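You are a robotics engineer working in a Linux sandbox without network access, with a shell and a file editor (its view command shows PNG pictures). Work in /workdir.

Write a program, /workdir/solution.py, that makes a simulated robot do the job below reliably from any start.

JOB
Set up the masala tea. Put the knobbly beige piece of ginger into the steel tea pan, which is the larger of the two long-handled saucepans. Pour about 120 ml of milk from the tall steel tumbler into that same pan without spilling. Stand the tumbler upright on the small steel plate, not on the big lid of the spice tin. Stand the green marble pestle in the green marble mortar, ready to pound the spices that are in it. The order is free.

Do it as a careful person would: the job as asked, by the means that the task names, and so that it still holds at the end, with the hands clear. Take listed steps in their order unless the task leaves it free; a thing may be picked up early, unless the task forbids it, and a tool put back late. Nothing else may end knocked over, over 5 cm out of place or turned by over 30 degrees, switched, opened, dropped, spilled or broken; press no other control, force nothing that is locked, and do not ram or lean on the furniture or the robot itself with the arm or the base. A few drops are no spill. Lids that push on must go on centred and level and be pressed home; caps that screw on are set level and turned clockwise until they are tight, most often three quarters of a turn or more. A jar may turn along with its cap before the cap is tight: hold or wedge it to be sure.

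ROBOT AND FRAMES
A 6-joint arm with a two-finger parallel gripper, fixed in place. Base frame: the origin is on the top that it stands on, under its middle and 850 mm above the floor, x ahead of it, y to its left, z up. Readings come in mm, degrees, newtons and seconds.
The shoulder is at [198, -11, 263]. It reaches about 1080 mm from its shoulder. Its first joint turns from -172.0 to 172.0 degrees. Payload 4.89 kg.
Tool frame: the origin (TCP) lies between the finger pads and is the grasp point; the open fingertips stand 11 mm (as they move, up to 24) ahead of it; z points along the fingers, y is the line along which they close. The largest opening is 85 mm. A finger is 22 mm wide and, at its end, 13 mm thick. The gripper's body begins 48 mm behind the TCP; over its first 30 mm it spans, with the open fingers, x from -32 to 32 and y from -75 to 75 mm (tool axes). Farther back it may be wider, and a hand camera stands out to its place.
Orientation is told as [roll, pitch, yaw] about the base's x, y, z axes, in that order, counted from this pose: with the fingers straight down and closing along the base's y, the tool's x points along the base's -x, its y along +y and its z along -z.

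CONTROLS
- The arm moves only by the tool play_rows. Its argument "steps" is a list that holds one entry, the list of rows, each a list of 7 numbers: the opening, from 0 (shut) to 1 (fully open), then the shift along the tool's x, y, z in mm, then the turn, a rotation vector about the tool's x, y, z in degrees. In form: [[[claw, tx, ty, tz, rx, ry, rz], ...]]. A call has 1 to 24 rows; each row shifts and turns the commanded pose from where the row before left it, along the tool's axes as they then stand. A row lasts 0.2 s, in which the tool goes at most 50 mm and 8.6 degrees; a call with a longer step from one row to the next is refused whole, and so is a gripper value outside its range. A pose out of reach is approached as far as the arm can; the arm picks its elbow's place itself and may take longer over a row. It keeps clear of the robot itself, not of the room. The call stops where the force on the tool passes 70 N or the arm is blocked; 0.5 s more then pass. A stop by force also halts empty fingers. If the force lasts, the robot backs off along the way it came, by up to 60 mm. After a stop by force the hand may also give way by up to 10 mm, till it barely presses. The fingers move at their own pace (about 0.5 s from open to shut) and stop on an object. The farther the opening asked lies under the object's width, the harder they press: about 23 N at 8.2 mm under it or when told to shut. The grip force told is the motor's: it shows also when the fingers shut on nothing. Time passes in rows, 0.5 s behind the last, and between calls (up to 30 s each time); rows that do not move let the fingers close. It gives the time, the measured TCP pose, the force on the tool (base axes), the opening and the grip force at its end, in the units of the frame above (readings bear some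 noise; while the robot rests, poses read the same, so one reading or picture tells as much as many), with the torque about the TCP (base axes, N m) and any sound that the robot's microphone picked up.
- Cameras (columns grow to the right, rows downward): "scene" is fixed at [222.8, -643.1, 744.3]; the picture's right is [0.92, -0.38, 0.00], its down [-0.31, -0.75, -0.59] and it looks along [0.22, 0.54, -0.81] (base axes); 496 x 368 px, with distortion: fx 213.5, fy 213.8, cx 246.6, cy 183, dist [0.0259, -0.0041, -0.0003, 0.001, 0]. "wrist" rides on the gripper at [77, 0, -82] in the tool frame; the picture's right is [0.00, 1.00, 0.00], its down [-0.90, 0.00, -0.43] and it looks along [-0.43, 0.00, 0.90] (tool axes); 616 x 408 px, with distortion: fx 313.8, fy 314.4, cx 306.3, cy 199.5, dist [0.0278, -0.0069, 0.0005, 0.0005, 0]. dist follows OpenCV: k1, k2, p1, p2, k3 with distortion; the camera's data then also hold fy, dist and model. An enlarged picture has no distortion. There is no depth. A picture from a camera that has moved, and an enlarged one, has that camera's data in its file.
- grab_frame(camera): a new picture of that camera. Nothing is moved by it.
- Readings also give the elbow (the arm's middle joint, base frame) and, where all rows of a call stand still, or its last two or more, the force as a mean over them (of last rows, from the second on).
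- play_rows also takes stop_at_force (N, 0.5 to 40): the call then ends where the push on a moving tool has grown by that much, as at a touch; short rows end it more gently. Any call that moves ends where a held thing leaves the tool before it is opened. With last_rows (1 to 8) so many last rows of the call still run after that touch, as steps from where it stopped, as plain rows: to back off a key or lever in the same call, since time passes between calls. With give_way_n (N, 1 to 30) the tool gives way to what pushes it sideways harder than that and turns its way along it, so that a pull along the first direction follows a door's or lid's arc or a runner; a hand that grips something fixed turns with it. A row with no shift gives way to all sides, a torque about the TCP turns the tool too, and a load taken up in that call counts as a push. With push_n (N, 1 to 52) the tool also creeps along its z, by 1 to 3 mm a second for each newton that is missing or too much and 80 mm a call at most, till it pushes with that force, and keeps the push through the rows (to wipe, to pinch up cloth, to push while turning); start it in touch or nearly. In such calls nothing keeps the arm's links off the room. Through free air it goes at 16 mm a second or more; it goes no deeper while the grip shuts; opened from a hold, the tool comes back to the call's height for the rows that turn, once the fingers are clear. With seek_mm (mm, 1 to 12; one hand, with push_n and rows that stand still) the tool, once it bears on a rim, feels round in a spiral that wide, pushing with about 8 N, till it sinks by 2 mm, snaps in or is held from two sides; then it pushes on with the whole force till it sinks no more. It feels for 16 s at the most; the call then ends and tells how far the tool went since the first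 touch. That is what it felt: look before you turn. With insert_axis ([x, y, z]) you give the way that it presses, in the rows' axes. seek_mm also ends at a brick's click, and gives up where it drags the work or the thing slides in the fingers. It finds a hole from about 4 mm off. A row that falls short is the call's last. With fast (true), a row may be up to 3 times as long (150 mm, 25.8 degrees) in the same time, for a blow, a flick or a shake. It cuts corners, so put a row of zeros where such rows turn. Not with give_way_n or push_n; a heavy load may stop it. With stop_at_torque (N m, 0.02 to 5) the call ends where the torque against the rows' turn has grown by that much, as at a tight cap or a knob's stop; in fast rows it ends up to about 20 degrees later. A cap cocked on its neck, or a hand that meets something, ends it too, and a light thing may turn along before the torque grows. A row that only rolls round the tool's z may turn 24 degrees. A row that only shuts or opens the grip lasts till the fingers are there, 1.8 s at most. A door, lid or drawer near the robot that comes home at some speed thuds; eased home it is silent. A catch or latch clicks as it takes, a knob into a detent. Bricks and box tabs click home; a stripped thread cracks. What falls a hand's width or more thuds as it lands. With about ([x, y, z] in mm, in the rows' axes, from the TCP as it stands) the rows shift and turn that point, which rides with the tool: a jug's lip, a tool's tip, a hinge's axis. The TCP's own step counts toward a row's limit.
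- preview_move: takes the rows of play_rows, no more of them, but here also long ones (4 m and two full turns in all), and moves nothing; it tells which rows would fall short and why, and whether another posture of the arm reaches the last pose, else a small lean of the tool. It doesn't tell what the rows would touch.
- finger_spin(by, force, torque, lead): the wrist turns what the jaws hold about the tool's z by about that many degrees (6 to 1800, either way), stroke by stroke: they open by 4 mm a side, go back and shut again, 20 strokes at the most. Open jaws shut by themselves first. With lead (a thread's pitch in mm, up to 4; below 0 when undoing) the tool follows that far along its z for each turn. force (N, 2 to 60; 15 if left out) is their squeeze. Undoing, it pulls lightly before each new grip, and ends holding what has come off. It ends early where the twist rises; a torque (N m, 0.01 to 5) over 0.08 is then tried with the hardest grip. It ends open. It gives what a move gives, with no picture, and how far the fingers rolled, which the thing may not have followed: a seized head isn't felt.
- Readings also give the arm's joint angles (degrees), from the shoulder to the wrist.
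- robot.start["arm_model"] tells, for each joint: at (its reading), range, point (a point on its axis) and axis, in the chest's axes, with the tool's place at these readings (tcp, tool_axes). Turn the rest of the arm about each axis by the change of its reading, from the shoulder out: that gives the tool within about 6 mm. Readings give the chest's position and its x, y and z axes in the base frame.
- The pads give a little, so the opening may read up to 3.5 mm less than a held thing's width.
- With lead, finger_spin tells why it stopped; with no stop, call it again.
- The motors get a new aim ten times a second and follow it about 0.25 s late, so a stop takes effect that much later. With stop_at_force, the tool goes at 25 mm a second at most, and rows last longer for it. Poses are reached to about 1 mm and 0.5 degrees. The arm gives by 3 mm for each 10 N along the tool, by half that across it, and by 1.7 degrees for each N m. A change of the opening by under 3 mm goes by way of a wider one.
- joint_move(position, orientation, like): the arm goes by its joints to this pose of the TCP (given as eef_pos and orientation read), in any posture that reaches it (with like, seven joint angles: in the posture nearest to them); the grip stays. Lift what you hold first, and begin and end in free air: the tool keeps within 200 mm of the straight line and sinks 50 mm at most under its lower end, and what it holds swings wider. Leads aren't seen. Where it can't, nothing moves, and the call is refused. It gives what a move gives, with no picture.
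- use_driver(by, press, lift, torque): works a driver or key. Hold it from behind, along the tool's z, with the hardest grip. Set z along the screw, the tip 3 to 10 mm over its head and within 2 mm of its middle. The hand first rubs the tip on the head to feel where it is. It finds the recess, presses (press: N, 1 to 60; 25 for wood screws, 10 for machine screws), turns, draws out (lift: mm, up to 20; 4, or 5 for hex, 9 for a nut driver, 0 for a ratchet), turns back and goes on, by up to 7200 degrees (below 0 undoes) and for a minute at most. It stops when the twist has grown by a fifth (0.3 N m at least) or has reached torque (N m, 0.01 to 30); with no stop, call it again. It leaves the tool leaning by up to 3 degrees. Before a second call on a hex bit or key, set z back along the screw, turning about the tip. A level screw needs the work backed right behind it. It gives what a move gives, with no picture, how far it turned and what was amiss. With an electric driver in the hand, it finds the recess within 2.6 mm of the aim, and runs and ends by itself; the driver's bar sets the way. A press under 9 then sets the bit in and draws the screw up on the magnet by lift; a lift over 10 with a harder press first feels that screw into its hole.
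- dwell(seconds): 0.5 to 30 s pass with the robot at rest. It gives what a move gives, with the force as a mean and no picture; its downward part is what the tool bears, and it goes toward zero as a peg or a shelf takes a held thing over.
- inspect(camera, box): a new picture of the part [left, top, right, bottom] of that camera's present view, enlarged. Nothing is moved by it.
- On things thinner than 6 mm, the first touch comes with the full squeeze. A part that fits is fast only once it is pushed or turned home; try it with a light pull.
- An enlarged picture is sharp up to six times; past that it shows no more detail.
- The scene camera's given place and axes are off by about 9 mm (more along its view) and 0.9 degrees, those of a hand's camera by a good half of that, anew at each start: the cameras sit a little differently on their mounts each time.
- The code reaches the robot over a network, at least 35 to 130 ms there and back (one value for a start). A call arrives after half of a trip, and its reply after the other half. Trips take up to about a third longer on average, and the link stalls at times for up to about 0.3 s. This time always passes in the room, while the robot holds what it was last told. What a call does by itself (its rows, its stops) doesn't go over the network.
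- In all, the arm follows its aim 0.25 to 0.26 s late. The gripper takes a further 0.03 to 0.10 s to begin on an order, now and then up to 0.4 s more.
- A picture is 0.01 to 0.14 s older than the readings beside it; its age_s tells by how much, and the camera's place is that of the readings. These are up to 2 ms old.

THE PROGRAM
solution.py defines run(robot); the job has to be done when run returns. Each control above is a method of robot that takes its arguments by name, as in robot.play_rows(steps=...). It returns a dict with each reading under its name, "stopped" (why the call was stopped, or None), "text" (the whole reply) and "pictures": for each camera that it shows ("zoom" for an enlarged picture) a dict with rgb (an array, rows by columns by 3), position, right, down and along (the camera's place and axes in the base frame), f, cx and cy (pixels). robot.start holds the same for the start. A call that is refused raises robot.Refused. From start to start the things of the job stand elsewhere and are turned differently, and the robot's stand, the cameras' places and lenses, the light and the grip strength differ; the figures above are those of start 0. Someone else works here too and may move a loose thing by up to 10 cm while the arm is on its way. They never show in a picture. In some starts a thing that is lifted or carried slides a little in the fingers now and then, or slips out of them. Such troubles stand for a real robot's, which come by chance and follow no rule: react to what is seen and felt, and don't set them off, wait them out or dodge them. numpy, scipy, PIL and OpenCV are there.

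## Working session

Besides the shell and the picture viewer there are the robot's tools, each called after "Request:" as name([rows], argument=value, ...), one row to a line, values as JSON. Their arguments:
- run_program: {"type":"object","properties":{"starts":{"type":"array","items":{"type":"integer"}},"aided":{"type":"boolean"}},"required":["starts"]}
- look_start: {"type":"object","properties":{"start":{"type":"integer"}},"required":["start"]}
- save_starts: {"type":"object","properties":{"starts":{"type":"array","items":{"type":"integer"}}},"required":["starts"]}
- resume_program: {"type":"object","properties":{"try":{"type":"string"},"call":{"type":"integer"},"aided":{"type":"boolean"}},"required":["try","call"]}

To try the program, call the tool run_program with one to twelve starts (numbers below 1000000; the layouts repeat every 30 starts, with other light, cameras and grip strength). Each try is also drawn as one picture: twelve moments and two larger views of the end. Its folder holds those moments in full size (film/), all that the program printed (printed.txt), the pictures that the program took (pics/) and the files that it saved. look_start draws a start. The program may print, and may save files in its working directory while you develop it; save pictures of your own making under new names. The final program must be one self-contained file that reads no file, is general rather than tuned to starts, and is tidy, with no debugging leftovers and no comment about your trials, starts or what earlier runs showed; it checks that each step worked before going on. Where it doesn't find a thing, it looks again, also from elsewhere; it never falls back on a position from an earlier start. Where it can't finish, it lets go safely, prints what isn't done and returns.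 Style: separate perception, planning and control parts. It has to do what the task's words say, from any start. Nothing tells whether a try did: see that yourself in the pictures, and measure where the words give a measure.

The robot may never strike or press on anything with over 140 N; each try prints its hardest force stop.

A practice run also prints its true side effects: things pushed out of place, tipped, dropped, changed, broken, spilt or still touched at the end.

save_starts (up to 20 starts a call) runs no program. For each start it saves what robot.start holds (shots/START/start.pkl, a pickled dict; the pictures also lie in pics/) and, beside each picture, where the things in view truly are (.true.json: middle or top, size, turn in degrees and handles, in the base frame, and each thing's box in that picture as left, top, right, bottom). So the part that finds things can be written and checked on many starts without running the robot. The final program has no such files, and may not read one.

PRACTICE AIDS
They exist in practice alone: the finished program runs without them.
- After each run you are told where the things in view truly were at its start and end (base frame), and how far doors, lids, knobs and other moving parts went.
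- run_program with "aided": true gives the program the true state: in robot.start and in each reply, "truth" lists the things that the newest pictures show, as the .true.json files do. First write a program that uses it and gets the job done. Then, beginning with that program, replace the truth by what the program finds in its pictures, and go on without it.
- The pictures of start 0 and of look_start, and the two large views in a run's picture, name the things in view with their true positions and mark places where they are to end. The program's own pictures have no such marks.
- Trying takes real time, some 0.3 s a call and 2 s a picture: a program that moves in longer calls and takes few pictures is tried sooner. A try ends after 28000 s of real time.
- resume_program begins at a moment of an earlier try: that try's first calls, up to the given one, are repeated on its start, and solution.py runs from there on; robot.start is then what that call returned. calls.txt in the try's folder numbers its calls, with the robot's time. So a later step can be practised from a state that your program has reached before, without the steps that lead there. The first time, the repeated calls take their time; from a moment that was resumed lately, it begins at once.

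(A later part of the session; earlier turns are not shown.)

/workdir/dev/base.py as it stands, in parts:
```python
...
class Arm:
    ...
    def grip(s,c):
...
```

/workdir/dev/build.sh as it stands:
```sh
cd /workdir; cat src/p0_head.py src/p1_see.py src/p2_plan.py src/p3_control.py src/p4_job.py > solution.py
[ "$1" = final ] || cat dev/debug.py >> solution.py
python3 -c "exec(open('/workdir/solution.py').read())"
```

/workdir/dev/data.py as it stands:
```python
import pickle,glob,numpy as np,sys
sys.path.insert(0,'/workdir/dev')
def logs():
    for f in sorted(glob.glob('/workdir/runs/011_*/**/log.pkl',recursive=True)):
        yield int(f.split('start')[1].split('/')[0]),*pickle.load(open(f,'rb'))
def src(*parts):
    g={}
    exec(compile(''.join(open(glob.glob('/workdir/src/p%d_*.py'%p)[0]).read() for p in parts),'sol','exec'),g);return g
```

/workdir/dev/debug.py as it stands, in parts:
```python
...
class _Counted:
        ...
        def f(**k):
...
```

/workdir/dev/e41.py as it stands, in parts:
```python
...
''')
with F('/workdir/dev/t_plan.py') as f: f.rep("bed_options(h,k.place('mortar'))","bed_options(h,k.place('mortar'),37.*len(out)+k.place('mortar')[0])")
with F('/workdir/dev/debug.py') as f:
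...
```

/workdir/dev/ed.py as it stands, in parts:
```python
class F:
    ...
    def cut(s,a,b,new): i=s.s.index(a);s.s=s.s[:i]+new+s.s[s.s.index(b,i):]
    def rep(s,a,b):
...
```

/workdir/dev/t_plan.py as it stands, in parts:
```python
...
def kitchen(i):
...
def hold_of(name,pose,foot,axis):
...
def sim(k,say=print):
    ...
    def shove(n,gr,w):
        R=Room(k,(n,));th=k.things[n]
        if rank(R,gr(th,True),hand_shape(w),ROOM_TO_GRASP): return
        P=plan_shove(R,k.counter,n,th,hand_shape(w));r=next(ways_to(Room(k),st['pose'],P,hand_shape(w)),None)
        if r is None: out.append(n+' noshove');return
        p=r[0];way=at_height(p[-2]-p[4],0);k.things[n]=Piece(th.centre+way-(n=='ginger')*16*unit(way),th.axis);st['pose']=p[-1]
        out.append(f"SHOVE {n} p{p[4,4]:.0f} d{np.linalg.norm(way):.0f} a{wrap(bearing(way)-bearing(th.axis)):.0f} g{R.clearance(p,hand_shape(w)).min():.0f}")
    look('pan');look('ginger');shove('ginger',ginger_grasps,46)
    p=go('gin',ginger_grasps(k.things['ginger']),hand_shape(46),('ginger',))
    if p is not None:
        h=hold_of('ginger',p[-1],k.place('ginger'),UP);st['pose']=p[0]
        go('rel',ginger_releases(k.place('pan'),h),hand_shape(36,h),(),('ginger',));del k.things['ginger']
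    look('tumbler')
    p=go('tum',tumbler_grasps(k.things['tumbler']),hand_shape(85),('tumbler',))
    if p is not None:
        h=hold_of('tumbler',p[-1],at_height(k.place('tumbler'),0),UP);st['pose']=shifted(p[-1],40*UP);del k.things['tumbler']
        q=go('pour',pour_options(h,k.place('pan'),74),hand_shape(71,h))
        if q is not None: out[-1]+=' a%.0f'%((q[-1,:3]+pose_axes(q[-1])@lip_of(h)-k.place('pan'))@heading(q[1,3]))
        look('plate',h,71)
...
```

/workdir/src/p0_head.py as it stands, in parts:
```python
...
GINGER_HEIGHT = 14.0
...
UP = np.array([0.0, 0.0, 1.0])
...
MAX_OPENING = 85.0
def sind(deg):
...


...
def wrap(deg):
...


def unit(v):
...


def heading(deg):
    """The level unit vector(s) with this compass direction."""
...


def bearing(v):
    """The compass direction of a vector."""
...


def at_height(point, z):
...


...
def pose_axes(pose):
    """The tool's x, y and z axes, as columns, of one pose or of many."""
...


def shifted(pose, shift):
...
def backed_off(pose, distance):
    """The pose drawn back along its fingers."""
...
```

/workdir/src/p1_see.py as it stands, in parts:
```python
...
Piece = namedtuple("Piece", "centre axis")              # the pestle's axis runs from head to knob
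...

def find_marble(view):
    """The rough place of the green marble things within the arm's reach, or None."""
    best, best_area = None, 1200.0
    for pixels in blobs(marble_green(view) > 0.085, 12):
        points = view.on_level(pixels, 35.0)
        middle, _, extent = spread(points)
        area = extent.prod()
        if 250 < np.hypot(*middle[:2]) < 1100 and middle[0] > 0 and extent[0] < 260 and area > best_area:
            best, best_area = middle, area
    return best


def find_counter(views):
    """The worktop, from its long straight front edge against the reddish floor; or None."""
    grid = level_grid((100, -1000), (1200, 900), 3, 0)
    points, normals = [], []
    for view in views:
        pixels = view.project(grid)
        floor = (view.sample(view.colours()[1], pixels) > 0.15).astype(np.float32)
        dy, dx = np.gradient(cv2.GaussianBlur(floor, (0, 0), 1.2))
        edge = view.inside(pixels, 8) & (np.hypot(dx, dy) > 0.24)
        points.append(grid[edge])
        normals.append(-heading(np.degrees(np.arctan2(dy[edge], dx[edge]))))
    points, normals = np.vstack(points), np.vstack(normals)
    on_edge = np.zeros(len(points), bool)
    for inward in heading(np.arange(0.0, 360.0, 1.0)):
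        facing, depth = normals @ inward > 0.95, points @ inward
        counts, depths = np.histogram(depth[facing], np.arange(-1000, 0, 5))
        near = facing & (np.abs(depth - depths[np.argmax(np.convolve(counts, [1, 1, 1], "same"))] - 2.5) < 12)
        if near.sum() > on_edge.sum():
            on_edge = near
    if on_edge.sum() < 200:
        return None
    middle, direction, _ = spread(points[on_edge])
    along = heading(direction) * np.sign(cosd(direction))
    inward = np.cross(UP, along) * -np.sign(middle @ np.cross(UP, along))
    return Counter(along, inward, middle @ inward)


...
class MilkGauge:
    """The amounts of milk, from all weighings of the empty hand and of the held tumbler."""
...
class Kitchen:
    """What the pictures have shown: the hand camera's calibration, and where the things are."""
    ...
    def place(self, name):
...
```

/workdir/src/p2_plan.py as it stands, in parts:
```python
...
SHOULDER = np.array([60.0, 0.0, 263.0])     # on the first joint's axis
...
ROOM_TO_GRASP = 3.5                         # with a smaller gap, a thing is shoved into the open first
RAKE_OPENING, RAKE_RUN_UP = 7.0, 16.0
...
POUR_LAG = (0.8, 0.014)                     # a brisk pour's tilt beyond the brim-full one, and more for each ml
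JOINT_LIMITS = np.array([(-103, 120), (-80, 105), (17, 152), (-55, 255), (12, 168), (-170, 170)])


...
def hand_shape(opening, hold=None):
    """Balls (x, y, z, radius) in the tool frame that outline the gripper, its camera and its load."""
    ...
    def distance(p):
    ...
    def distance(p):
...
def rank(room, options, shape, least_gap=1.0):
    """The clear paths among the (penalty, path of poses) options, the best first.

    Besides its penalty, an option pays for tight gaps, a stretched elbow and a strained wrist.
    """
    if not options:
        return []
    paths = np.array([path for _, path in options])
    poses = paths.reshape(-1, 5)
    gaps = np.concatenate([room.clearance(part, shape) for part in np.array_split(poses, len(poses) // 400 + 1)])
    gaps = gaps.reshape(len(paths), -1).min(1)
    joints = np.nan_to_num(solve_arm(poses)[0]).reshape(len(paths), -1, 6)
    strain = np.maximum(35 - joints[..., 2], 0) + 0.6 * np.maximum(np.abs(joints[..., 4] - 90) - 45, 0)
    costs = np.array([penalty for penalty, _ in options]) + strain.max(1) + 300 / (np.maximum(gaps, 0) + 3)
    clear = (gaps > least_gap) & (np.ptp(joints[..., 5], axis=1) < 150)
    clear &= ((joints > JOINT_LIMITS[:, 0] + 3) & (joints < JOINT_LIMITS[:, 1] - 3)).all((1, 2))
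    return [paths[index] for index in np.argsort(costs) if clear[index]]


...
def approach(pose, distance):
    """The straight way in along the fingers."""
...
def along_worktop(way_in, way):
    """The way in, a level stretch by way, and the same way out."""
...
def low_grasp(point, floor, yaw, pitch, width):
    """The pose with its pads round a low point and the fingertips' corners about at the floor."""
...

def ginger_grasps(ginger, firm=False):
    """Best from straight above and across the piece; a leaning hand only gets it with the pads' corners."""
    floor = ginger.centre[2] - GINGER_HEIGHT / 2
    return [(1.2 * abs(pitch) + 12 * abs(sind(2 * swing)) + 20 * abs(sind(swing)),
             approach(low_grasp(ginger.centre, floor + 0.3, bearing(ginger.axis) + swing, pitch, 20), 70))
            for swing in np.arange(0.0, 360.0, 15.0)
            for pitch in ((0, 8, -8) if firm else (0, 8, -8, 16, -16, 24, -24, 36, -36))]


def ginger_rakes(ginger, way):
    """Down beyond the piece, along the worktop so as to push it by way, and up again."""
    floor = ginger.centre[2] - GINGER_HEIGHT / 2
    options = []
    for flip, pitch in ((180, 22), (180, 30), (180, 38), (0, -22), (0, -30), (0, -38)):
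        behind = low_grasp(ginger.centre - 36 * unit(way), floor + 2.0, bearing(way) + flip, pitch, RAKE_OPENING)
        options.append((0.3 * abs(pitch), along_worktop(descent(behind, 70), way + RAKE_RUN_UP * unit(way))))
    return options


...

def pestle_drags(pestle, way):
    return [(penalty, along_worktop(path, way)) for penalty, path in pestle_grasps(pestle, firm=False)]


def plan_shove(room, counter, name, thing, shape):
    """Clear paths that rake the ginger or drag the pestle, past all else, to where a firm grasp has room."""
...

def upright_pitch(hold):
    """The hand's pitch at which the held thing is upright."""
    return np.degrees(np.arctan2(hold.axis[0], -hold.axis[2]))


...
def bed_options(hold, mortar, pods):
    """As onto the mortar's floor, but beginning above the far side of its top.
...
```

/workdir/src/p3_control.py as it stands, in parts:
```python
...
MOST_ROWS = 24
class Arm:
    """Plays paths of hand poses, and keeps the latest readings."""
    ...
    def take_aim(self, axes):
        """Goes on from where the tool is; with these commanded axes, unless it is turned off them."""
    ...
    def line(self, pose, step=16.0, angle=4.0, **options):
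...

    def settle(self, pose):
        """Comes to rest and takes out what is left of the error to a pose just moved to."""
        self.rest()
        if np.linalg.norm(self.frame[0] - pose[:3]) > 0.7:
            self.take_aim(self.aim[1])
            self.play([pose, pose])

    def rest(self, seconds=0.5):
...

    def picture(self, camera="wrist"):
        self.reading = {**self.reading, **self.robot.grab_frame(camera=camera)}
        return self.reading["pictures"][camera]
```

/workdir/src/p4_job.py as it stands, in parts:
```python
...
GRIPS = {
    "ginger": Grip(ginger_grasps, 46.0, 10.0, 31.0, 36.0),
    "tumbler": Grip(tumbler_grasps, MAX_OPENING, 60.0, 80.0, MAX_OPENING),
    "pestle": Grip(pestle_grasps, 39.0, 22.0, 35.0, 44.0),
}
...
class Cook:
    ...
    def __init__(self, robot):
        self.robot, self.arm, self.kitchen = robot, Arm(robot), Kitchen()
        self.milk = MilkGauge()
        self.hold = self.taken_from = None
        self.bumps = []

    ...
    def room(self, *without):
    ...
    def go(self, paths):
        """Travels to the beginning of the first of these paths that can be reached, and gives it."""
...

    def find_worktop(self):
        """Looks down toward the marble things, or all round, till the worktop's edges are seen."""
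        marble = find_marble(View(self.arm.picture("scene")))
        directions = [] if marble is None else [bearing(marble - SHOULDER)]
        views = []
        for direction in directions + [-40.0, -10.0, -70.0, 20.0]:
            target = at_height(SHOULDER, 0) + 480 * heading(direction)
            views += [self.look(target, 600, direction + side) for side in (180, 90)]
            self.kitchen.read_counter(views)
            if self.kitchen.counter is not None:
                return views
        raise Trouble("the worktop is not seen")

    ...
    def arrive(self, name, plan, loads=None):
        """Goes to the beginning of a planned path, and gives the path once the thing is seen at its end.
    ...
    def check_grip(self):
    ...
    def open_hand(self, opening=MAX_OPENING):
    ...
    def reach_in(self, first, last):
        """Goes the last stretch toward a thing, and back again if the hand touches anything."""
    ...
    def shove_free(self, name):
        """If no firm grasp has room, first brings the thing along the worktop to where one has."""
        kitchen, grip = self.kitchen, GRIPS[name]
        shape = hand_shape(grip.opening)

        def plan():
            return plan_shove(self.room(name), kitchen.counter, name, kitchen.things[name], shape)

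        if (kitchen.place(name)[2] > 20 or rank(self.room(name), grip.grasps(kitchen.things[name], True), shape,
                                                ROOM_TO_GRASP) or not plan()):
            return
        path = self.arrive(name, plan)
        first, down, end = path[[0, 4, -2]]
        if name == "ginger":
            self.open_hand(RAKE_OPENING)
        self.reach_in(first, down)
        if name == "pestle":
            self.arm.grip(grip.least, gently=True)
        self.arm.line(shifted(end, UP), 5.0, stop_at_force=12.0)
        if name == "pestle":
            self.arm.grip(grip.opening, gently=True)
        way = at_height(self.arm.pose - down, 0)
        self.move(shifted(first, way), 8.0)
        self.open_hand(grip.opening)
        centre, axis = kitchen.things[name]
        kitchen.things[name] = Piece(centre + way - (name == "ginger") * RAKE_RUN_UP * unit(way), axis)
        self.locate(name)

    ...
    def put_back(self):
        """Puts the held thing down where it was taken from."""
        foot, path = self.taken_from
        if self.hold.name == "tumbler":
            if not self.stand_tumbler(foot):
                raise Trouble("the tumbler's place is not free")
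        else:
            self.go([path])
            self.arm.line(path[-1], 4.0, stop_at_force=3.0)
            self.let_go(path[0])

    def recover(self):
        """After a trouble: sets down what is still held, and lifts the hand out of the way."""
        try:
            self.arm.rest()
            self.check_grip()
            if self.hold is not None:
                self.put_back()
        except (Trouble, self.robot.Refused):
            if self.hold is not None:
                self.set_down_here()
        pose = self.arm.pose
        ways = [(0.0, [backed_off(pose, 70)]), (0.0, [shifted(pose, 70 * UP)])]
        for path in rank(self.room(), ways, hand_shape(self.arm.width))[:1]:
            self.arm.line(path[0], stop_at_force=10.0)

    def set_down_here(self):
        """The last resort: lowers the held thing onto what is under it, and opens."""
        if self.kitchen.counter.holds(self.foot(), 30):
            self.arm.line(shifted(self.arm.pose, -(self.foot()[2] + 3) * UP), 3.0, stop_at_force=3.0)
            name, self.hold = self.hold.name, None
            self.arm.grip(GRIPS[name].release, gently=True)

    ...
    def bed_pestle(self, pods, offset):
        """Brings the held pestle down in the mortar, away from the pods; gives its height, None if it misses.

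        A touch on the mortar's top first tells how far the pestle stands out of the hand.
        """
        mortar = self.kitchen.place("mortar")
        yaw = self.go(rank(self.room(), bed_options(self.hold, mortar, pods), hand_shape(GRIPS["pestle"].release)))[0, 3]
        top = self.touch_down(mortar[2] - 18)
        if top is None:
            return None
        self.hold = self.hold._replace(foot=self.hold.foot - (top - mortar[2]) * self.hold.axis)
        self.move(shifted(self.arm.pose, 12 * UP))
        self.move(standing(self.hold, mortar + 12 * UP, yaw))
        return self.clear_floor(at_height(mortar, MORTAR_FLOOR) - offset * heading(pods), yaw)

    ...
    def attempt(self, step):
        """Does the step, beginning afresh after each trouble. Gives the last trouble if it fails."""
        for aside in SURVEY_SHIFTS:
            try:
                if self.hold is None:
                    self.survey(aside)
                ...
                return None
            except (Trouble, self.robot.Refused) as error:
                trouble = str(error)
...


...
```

```bash
cd /workdir && grep -H -E "take ginger|ginger is not in the hand" runs/013*/dbg.txt | sed 's/runs.//; s/.dbg.txt//' | cut -c1-220; export OMP_NUM_THREADS=1 OPENBLAS_NUM_THREADS=1; timeout 560 python3 dev/t_plan.py 0 all | cut -c1-150
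```

```text
013_start61:[41] take ginger [ 611.2 -770.9   28.   122.7  -24. ] w19.5 hold foot[ 3.  -0.8 21.7] up65.9
013_start61:[44] TROUBLE in check_grip the ginger is not in the hand [ 577.3 -644.8  140.6   98.9  -18.2] 0.0 stopped in row 7: the held thing left the tool; the commanded pose is now the measured one
013_start61:[78] take ginger [ 623.5 -762.3   28.   162.1  -24. ] w26.4 hold foot[ 3.9  0.1 21.4] up66.2
013_start62:[36] take ginger [ 491.7 -608.4   25.6  119.5    0. ] w20.3 hold foot[ 0.2  0.3 18.9] up90.0
013_start63:[38] take ginger [ 634.8 -693.    27.4 -173.8  -12. ] w19.9 hold foot[ 1.1  0.2 20.8] up77.8
013_start64:[37] take ginger [598.8 -46.5  25.6 103.    0. ] w20.7 hold foot[ 0.4 -0.1 18.4] up90.2
013_start65:[39] TROUBLE in check_grip the ginger is not in the hand [ 670.6 -761.5   42.9  141.9  -24.7] 0.2 stopped in row 4: the held thing left the tool; the commanded pose is now the measured one
013_start65:[70] TROUBLE in check_grip the ginger is not in the hand [ 681.5 -765.3   32.4  145.1  -24.4] 0.0 stopped in row 4: the held thing left the tool; the commanded pose is now the measured one
013_start65:[107] TROUBLE in check_grip the ginger is not in the hand [ 687.2 -765.6   27.6  135.3  -36. ] 0.0 stopped in row 2: the held thing left the tool; the commanded pose is now the measured one
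013_start65:[141] TROUBLE in check_grip the ginger is not in the hand [ 699.5 -775.1   27.7  153.   -36.3] 0.3 stopped in row 2: the held thing left the tool; the commanded pose is now the measured one
013_start66:[37] take ginger [ 662.4   59.4   25.6 -158.9    0. ] w20.6 hold foot[ 0.5 -0.5 18. ] up90.0
013_start67:[38] take ginger [ 462.9 -645.1   25.6  255.4    0. ] w20.4 hold foot[-0.7 -0.2 18.2] up-90.0
013_start68:[45] take ginger [ 475.3 -649.7   25.6  104.2    0. ] w20.3 hold foot[-0.2  0.3 18. ] up89.8
013_start69:[42] take ginger [ 471.4 -398.5   27.4  172.1   12. ] w14.4 hold foot[-0.3 -1.  20.7] up102.0
013_start70:[36] take ginger [ 849.1  -45.1   25.6 -154.6    0. ] w20.6 hold foot[ 0.3 -0.1 19.2] up89.9
013_start71:[37] take ginger [ 358.9 -491.8   25.6  193.8    0. ] w26.7 hold foot[-0.2  0.1 18.5] up81.0
013_start72:[36] TROUBLE in check_grip the ginger is not in the hand [1045.   -40.4   27.5  207.6  -35.9] 0.0 None
013_start72:[68] take ginger [1060.2  -35.    27.4  379.8   36. ] w12.6 hold foot[-5.7 -0.2 21.7] up-54.0
0  gin z25 y-157 p0 g66/59 e38 | rel z187 y0 p25 g14/48 e37 z187 | tum z56 y36 p70 g8/37 e109 | pour z274 y-24 p-4 g24/41 e25 a-20 | plate z99 y72 p70
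1  SHOVE ginger p-30 d116 a-179 g54 | gin z25 y125 p0 g54/59 e48 | rel z187 y0 p25 g14/48 e37 z187 | tum z56 y42 p80 g33/37 e98 | pour z274 y-24 p6 g2
2  gin z25 y121 p0 g71/59 e77 | rel z187 y0 p25 g14/38 e37 z187 | tum z56 y108 p80 g61/38 e78 | pour z274 y-24 p6 g20/39 e35 a9 | plate z82 y60 p80 g1
3  gin z26 y7 p8 g19/37 e38 | rel z189 y-15 p25 g16/31 e41 z189 | tum z56 y78 p80 g91/48 e88 | pour z274 y-24 p6 g20/74 e35 a9 | plate z82 y90 p80 g26
4  gin z25 y108 p0 g43/59 e117 | rel z187 y30 p25 g14/35 e45 z187 | tum z56 y120 p80 g136/35 e101 | pour z274 y24 p6 g17/84 e34 a18 | plate z82 y144 p
5  SHOVE ginger p38 d116 a90 g27 | gin z25 y-126 p0 g57/55 e32 | rel z187 y0 p25 g14/48 e37 z187 | tum z56 y108 p80 g61/42 e80 | pour z274 y-24 p6 g20
6  gin z25 y-158 p0 g37/59 e105 | rel z187 y30 p25 g14/36 e45 z187 | tum z56 y102 p80 g111/34 e105 | pour z274 y24 p6 g17/84 e34 a18 | plate z82 y90 p
7  gin z25 y-100 p0 g71/59 e74 | rel z187 y0 p25 g14/48 e37 z187 | tum z56 y48 p80 g71/35 e92 | pour z274 y-24 p6 g20/74 e35 a9 | plate z82 y90 p80 g2
8  gin z25 y109 p0 g45/59 e71 | rel z187 y0 p25 g14/31 e37 z187 | tum z56 y42 p80 g78/37 e94 | pour z274 y-24 p6 g20/70 e35 a9 | plate z82 y72 p80 g26
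9  gin z25 y176 p0 g18/31 e111 | rel z188 y15 p15 g19/32 e36 z188 | tum z56 y60 p80 g39/41 e89 | pour z274 y-12 p6 g17/46 e49 a18 | plate z82 y72 p80 
10  gin z25 y-152 p0 g28/55 e66 | rel z187 y30 p25 g14/33 e45 z187 | tum z56 y132 p80 g133/51 e90 | pour z274 y24 p6 g17/84 e34 a18 | plate z82 y144 p
11  gin z25 y17 p0 g17/42 e111 | rel z187 y0 p25 g14/30 e37 z187 | tum z56 y60 p80 g89/35 e78 | pour z274 y-24 p6 g20/59 e35 a9 | plate z82 y72 p80 g2
12  SHOVE ginger p-38 d116 a-107 g12 | gin z25 y-60 p0 g41/39 e27 | rel z187 y30 p25 g14/40 e45 z187 | tum z56 y102 p80 g82/38 e116 | pour z274 y24 p6
13  SHOVE ginger p-30 d116 a-90 g55 | gin z25 y-144 p0 g84/59 e49 | rel z187 y0 p25 g14/48 e37 z187 | tum z56 y48 p80 g29/35 e93 | pour z274 y-24 p6 g
14  gin z25 y-45 p0 g80/59 e41 | rel z187 y0 p25 g14/39 e37 z187 | tum z56 y90 p80 g65/36 e77 | pour z274 y-24 p6 g20/63 e35 a9 | plate z82 y72 p80 g2
15  gin z25 y108 p0 g23/37 e100 | rel z187 y0 p25 g14/36 e37 z187 | tum z56 y96 p80 g101/40 e68 | pour z274 y-24 p6 g20/74 e35 a9 | plate z82 y72 p80 
16  gin z25 y25 p0 g11/32 e114 | rel z187 y0 p25 g14/34 e37 z187 | tum z56 y114 p80 g70/41 e79 | pour z274 y-24 p6 g20/32 e35 a9 | plate z82 y90 p80 g
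17  gin z25 y-9 p0 g20/50 e74 | rel z187 y0 p25 g14/37 e37 z187 | tum z56 y84 p80 g57/41 e79 | pour z274 y-24 p6 g20/59 e35 a9 | plate z82 y60 p80 g26
18  gin z25 y-20 p0 g61/59 e77 | rel z187 y0 p25 g14/31 e37 z187 | tum z56 y66 p80 g60/44 e82 | pour z274 y-24 p6 g20/67 e35 a9 | plate z82 y60 p80 g2
19  gin z25 y-129 p0 g73/59 e60 | rel z187 y0 p25 g14/48 e37 z187 | tum z56 y90 p80 g78/36 e74 | pour z274 y-24 p6 g20/70 e35 a9 | plate z82 y66 p80 g
20  gin z25 y-90 p0 g24/41 e81 | rel z188 y15 p15 g19/39 e36 z188 | tum z56 y42 p80 g38/40 e103 | pour z274 y-12 p6 g17/67 e49 a18 | plate z82 y84 p80
21  gin z27 y157 p-16 g15/21 e107 | rel z178 y15 p15 g10/24 e41 z178 | tum z56 y60 p80 g5/27 e95 | pour z274 y-12 p6 g17/35 e49 a18 | plate z82 y60 p8
22  gin z26 y-89 p8 g66/60 e39 | rel z189 y0 p25 g16/48 e36 z189 | tum z56 y60 p80 g84/33 e70 | pour z274 y-24 p6 g20/74 e35 a9 | plate z82 y72 p80 g2
23  gin z26 y-157 p-8 g17/36 e67 | rel z188 y0 p25 g15/38 e37 z188 | tum z56 y90 p80 g45/40 e82 | pour z274 y-24 p6 g20/43 e35 a9 | plate z82 y60 p80 
24  SHOVE ginger p-38 d116 a106 g12 | gin z25 y-158 p0 g40/39 e34 | rel z187 y0 p25 g14/47 e37 z187 | tum z56 y138 p80 g36/43 e82 | pour z274 y-24 p6 
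25  SHOVE ginger p-38 d116 a16 g15 | gin z25 y128 p0 g21/47 e38 | rel z187 y0 p25 g14/46 e37 z187 | tum z56 y96 p80 g64/43 e78 | pour z274 y-24 p6 g20
26  gin z25 y-31 p0 g42/59 e48 | rel z187 y30 p25 g14/47 e45 z187 | tum z56 y120 p80 g131/30 e90 | pour z274 y24 p6 g17/84 e34 a18 | plate z82 y156 p8
27  gin z25 y98 p0 g40/56 e119 | rel z188 y15 p15 g19/34 e36 z188 | tum z56 y72 p80 g55/33 e93 | pour z274 y-18 p6 g17/59 e49 a18 | plate z82 y72 p80 
28  gin z25 y112 p0 g35/59 e70 | rel z187 y0 p25 g14/39 e37 z187 | tum z56 y54 p80 g43/34 e78 | pour z274 y-24 p6 g20/62 e35 a9 | plate z82 y72 p80 g2
29  gin z25 y-139 p0 g21/36 e114 | rel z187 y0 p25 g14/34 e37 z187 | tum z56 y162 p80 g45/38 e86 | pour z274 y-24 p6 g20/51 e35 a9 | plate z82 y72 p80
```

```bash
cd /workdir && cp -r src src_v18 && cd dev && python3 - <<'EOF'
from ed import F
with F(1) as f:
    f.cut('def find_marble(view):','def find_counter(views):','')
with F(2) as f:
    f.rep('''JOINT_LIMITS = np.array([(-103, 120), (-80, 105), (17, 152), (-55, 255), (12, 168), (-170, 170)])
''','''JOINT_LIMITS = np.array([(-170, 120), (-80, 105), (17, 152), (-55, 255), (12, 168), (-170, 170)])
RIGHTMOST_TURN = -100.0                     # of the first joint, in the poses that the arm works in
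''')
    f.rep('''    clear = (gaps > least_gap) & (np.ptp(joints[..., 5], axis=1) < 150)
''','''    clear = (gaps > least_gap) & (np.ptp(joints[..., 5], axis=1) < 150) & (joints[..., 0].min(1) > RIGHTMOST_TURN)
''')
    f.cut('def ginger_grasps(','def ginger_rakes(','''def ginger_grasps(ginger, firm=False):
    """Firm from straight above and across the piece. Unless firm, also by its ends or with the pads' corners."""
    floor = ginger.centre[2] - GINGER_HEIGHT / 2
    options = []
    for swing, pitch in product(np.arange(0.0, 360.0, 15.0), (0, 8, -8, 16, -16, 24, -24)):
        weak = abs(pitch) > 8 or abs(sind(swing)) > 0.3
        if not (weak and firm):
            pose = low_grasp(ginger.centre, floor + 0.3, bearing(ginger.axis) + swing, pitch, 20)
            options.append((100 * weak + 1.2 * abs(pitch) + 12 * abs(sind(2 * swing)) + 20 * abs(sind(swing)),
                            approach(pose, 70)))
    return options


''')
    f.cut('def pestle_drags(','def upright_pitch(','''def plan_shove(room, counter, name, thing, shape, rake):
    """Clear paths that rake a thing, or drag it in any grasp, past all else to where a firm grasp has room."""
    if name == "ginger":
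        grasps, direction = ginger_grasps, bearing(SHOULDER - thing.centre)
        body, distances = thing.centre[None], (100, 70, 140, 45, 180)
    else:
        grasps, direction = pestle_grasps, bearing(thing.axis)
        body, distances = at_height(thing.centre, 30) + np.outer([-42, -21, 0, 21, 42], thing.axis), (65, 45, 100, 140)
    least = min(room.distance(body).min() - 1.5, 18)
    ways = [distance * heading(direction + swing) for distance in distances for swing in (0, 15, -15, 30, -30, 45, -45)]
    ways = [way for way in ways if counter.holds(body + way, 28).all() and room.distance(body + way).min() > 21
            and room.distance(np.linspace(body, body + way, 12)).min() > least]
    holds = [] if rake else [option for option in grasps(thing, False) if rank(room, [option], shape)]
    for gap, way in product((6.0, 1.0), ways):
        shoves = ginger_rakes(thing, way) if rake else [(penalty, along_worktop(path, way)) for penalty, path in holds]
        paths = rank(room, shoves, shape, gap)
        if paths and all(rank(room, grasps(Piece(thing.centre + share * way, thing.axis), True), shape, 6.0)
                         for share in (0.85, 1.15)):
            return paths
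    return []


''')
with F(3) as f:
    f.rep('''    def settle(self, pose):''','''    def level(self):
        """Turns the hand, in small steps, till its fingers close along a level line."""
        axes = pose_axes(self.pose)
        change = Rotation.from_matrix(self.aim[1].T @ axes).as_rotvec(degrees=True)
        if np.linalg.norm(change) > 2:
            row = [self.opening / MAX_OPENING, 0.0, 0.0, 0.0, *(change / MOST_ROWS).tolist()]
            self.reading = self.robot.play_rows(steps=[[row] * MOST_ROWS], stop_at_force=10.0)
            self.rest()
            self.take_aim(axes)

    def settle(self, pose):''')
    f.rep('''    def picture(self, camera="wrist"):
        self.reading = {**self.reading, **self.robot.grab_frame(camera=camera)}
        return self.reading["pictures"][camera]
''','''    def picture(self):
        self.reading = {**self.reading, **self.robot.grab_frame(camera="wrist")}
        return self.reading["pictures"]["wrist"]
''')
with F(4) as f:
    f.cut('    def find_worktop(self):','            target = at_height(SHOULDER, 0) + 480','''    def find_worktop(self):
        """Looks down in one direction after another, till the worktop's front edge is seen."""
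        views = []
        for direction in (-30.0, -50.0, -15.0, -70.0):
''')
    f.cut('        def plan():\n            return plan_shove','        way = at_height(self.arm.pose - down, 0)','''        def plan(rake):
            return plan_shove(self.room(name), kitchen.counter, name, kitchen.things[name], shape, rake)

        if kitchen.place(name)[2] > 20 or rank(self.room(name), grip.grasps(kitchen.things[name], True), shape,
                                               ROOM_TO_GRASP):
            return
        rake = name == "ginger" and bool(plan(True))
        if not plan(rake):
            return
        first, down, end = self.arrive(name, lambda: plan(rake))[[0, 4, -2]]
        if rake:
            self.open_hand(RAKE_OPENING)
        self.reach_in(first, down)
        if not rake:
            self.arm.grip(grip.least, gently=True)
        self.arm.line(shifted(end, UP), 5.0, stop_at_force=12.0)
        if not rake:
            self.arm.grip(grip.opening, gently=True)
''')
    f.rep('(name == "ginger") * RAKE_RUN_UP * unit(way)','rake * RAKE_RUN_UP * unit(way)')
    f.cut('    def recover(self):','    def set_down_here(self):','''    def recover(self):
        """After a trouble: sets down what is still held, and lifts the hand out of the way."""
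        for step in (self.take_stock, self.put_back, self.set_down_here, self.withdraw):
            with suppress(*self.troubles):
                step()

    def take_stock(self):
        self.arm.rest()
        self.arm.level()
        self.check_grip()

    def withdraw(self):
        pose = self.arm.pose
        ways = [(0.0, [backed_off(pose, 70)]), (0.0, [shifted(pose, 70 * UP)])]
        for path in rank(self.room(), ways, hand_shape(self.arm.width))[:1]:
            self.arm.line(path[0], stop_at_force=10.0)

''')
    f.rep('''        """Puts the held thing down where it was taken from."""
        foot, path = self.taken_from
''','''        """Puts a held thing down where it was taken from."""
        if self.hold is None:
            return
        foot, path = self.taken_from
''')
    f.rep('''        """The last resort: lowers the held thing onto what is under it, and opens."""
        if self.kitchen.counter.holds(self.foot(), 30):''','''        """The last resort: lowers a held thing onto what is under it, and opens."""
        if self.hold is not None and self.kitchen.counter.holds(self.foot(), 30):''')
    f.rep('''        self.robot, self.arm, self.kitchen = robot, Arm(robot), Kitchen()
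        self.milk = MilkGauge()
''','''        self.arm, self.kitchen, self.milk = Arm(robot), Kitchen(), MilkGauge()
        self.troubles = Trouble, robot.Refused, ValueError
''')
    f.rep('except (Trouble, self.robot.Refused) as error:','except self.troubles as error:')
    f.rep('''        yaw = self.go(rank(self.room(), bed_options(self.hold, mortar, pods), hand_shape(GRIPS["pestle"].release)))[0, 3]
''','''        paths = rank(self.room(), bed_options(self.hold, mortar, pods), hand_shape(GRIPS["pestle"].release))
        yaw = self.go(paths)[0, 3]
''')
with F('/workdir/dev/t_plan.py') as f:
    f.rep("P=plan_shove(R,k.counter,n,th,hand_shape(w));","rake=n=='ginger' and bool(plan_shove(R,k.counter,n,th,hand_shape(w),True));P=plan_shove(R,k.counter,n,th,hand_shape(w),rake);")
    f.rep("(n=='ginger')*16*unit(way)","rake*16*unit(way)")
    f.rep('f"SHOVE {n} p','f"SHOVE {n} {rake} p')
    f.rep("h=hold_of('ginger',p[-1],k.place('ginger'),UP)","out[-1]+=' sw%.0f'%wrap(p[-1,3]-bearing(k.things['ginger'].axis));h=hold_of('ginger',p[-1],k.place('ginger'),UP)")
EOF
cd /workdir; grep -n "self.robot" src/p4_job.py; grep -n "find_marble\|pestle_drags" src/* dev/debug.py; sh dev/build.sh; export OMP_NUM_THREADS=1 OPENBLAS_NUM_THREADS=1; timeout 560 python3 dev/t_plan.py 0 all | sed 's/| rel.*plate z[^|]*|/.../' | cut -c1-220
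```

```text
0  gin z25 y-157 p0 g66/59 e38 sw-180 ... pes z28 y156 p35 g59/49 e39 s25 | mor z156 y-102 p-55 g23/20 e44 4
1  SHOVE ginger True p-30 d116 a-179 g54 | gin z25 y125 p0 g54/59 e48 sw-180 ... pes z27 y-17 p42 g72/39 e123 s25 | mor z166 y-168 p-48 g22/20 e117 4
2  gin z25 y121 p0 g71/59 e77 sw-180 ... pes z27 y55 p42 g20/39 e80 s25 | mor z166 y108 p-48 g22/20 e134 4
3  gin z26 y7 p8 g19/37 e38 sw0 ... SHOVE pestle False p21 d65 a-0 g3 | pes z28 y91 p28 g34/43 e34 s25 | mor z145 y-144 p-62 g24/20 e81 5
4  gin z25 y108 p0 g43/59 e117 sw0 ... pes z27 y136 p42 g6/9 e43 s31 | mor z172 y48 p-48 g28/20 e41 4
5  SHOVE ginger True p38 d116 a90 g27 | gin z25 y-126 p0 g57/55 e32 sw-180 ... pes z27 y-26 p42 g47/39 e114 s25 | mor z166 y-126 p-48 g22/20 e73 5
6  gin z25 y-158 p0 g37/59 e105 sw-180 ... pes z27 y136 p42 g6/9 e43 s31 | mor z172 y-168 p-48 g28/20 e121 5
7  gin z25 y-100 p0 g71/59 e74 sw-180 ... SHOVE pestle False p21 d65 a-0 g3 | pes z28 y91 p28 g34/43 e34 s25 | mor z145 y-144 p-62 g24/20 e81 4
8  gin z25 y109 p0 g45/59 e71 sw-180 ... SHOVE pestle False p21 d65 a-0 g3 | pes z28 y91 p28 g34/43 e34 s25 | mor z145 y-144 p-62 g24/20 e81 4
9  gin z25 y176 p0 g18/31 e111 sw0 ... pes z28 y110 p35 g82/49 e37 s25 | mor z156 y-120 p-55 g23/20 e74 3
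10  gin z25 y-152 p0 g28/55 e66 sw0 ... pes z27 y136 p42 g6/9 e43 s31 | mor z172 y144 p-48 g28/20 e125 3
11  SHOVE ginger False p0 d100 a149 g11 | gin z25 y107 p0 g12/27 e122 sw-180 ... pes z27 y110 p42 g51/49 e34 s25 | mor z166 y174 p-48 g22/20 e122 5
12  SHOVE ginger True p-38 d116 a-107 g12 | gin z25 y-60 p0 g41/39 e27 sw0 ... pes z27 y-158 p42 g46/49 e40 s25 | mor z166 y-138 p-48 g22/20 e120 3
13  SHOVE ginger True p-30 d116 a-90 g55 | gin z25 y-144 p0 g84/59 e49 sw0 ... pes z28 y28 p28 g12/34 e99 s25 | mor z145 y90 p-62 g24/20 e120 5
14  gin z25 y-45 p0 g80/59 e41 sw0 ... pes z27 y91 p42 g6/9 e32 s31 | mor z172 y90 p-48 g28/20 e112 5
15  gin z25 y108 p0 g23/37 e100 sw0 ... pes z27 y-106 p42 g17/35 e115 s25 | mor z166 y162 p-48 g22/20 e99 5
16  gin z25 y25 p0 g11/32 e114 sw0 ... SHOVE pestle False p21 d65 a-0 g3 | pes z28 y91 p28 g34/43 e34 s25 | mor z145 y-144 p-62 g24/20 e81 7
17  gin z25 y-9 p0 g20/50 e74 sw0 ... pes z27 y57 p42 g8/39 e55 s25 | mor z166 y-126 p-48 g22/20 e68 6
18  gin z25 y-20 p0 g61/59 e77 sw0 ... pes z27 y91 p42 g6/9 e32 s31 | mor z172 y-150 p-48 g28/20 e94 6
19  gin z25 y-129 p0 g73/59 e60 sw0 ... pes z27 y91 p42 g6/9 e32 s31 | mor z172 y156 p-48 g28/20 e130 6
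20  gin z25 y-90 p0 g24/41 e81 sw0 ... pes z27 y91 p42 g7/36 e36 s31 | mor z172 y-120 p-48 g28/20 e61 7
21  SHOVE ginger False p-16 d100 a-117 g15 | gin z25 y-98 p0 g48/50 e112 sw0 ... pes z27 y91 p42 g7/32 e36 s31 | mor z172 y-114 p-48 g28/20 e81 11
22  gin z26 y-89 p8 g66/60 e39 sw-180 ... pes z27 y16 p42 g52/39 e119 s25 | mor z166 y138 p-48 g22/20 e105 6
23  gin z26 y-157 p-8 g17/36 e67 sw0 ... pes z27 y-21 p42 g21/39 e134 s25 | mor z166 y84 p-48 g22/20 e114 6
24  SHOVE ginger True p-38 d116 a106 g12 | gin z25 y-158 p0 g40/39 e34 sw-180 ... pes z28 y135 p28 g75/49 e42 s25 | mor z145 y-114 p-62 g24/20 e40 6
25  SHOVE ginger True p-38 d116 a16 g15 | gin z25 y128 p0 g21/47 e38 sw0 ... pes z27 y133 p42 g16/21 e46 s25 | mor z166 y132 p-48 g22/20 e116 5
26  gin z25 y-31 p0 g42/59 e48 sw0 ... pes z28 y-149 p35 g67/49 e36 s25 | mor z156 y156 p-55 g23/20 e126 5
27  gin z25 y98 p0 g40/56 e119 sw0 ... pes z27 y21 p42 g19/38 e113 s25 | mor z166 y-114 p-48 g22/20 e51 5
28  gin z25 y112 p0 g35/59 e70 sw0 ... pes z27 y-121 p42 g13/18 e94 s31 | mor z172 y78 p-48 g28/20 e113 14
29  gin z25 y-139 p0 g21/36 e114 sw15 ... pes z27 y109 p42 g19/41 e42 s25 | mor z166 y72 p-48 g22/20 e112 4
```

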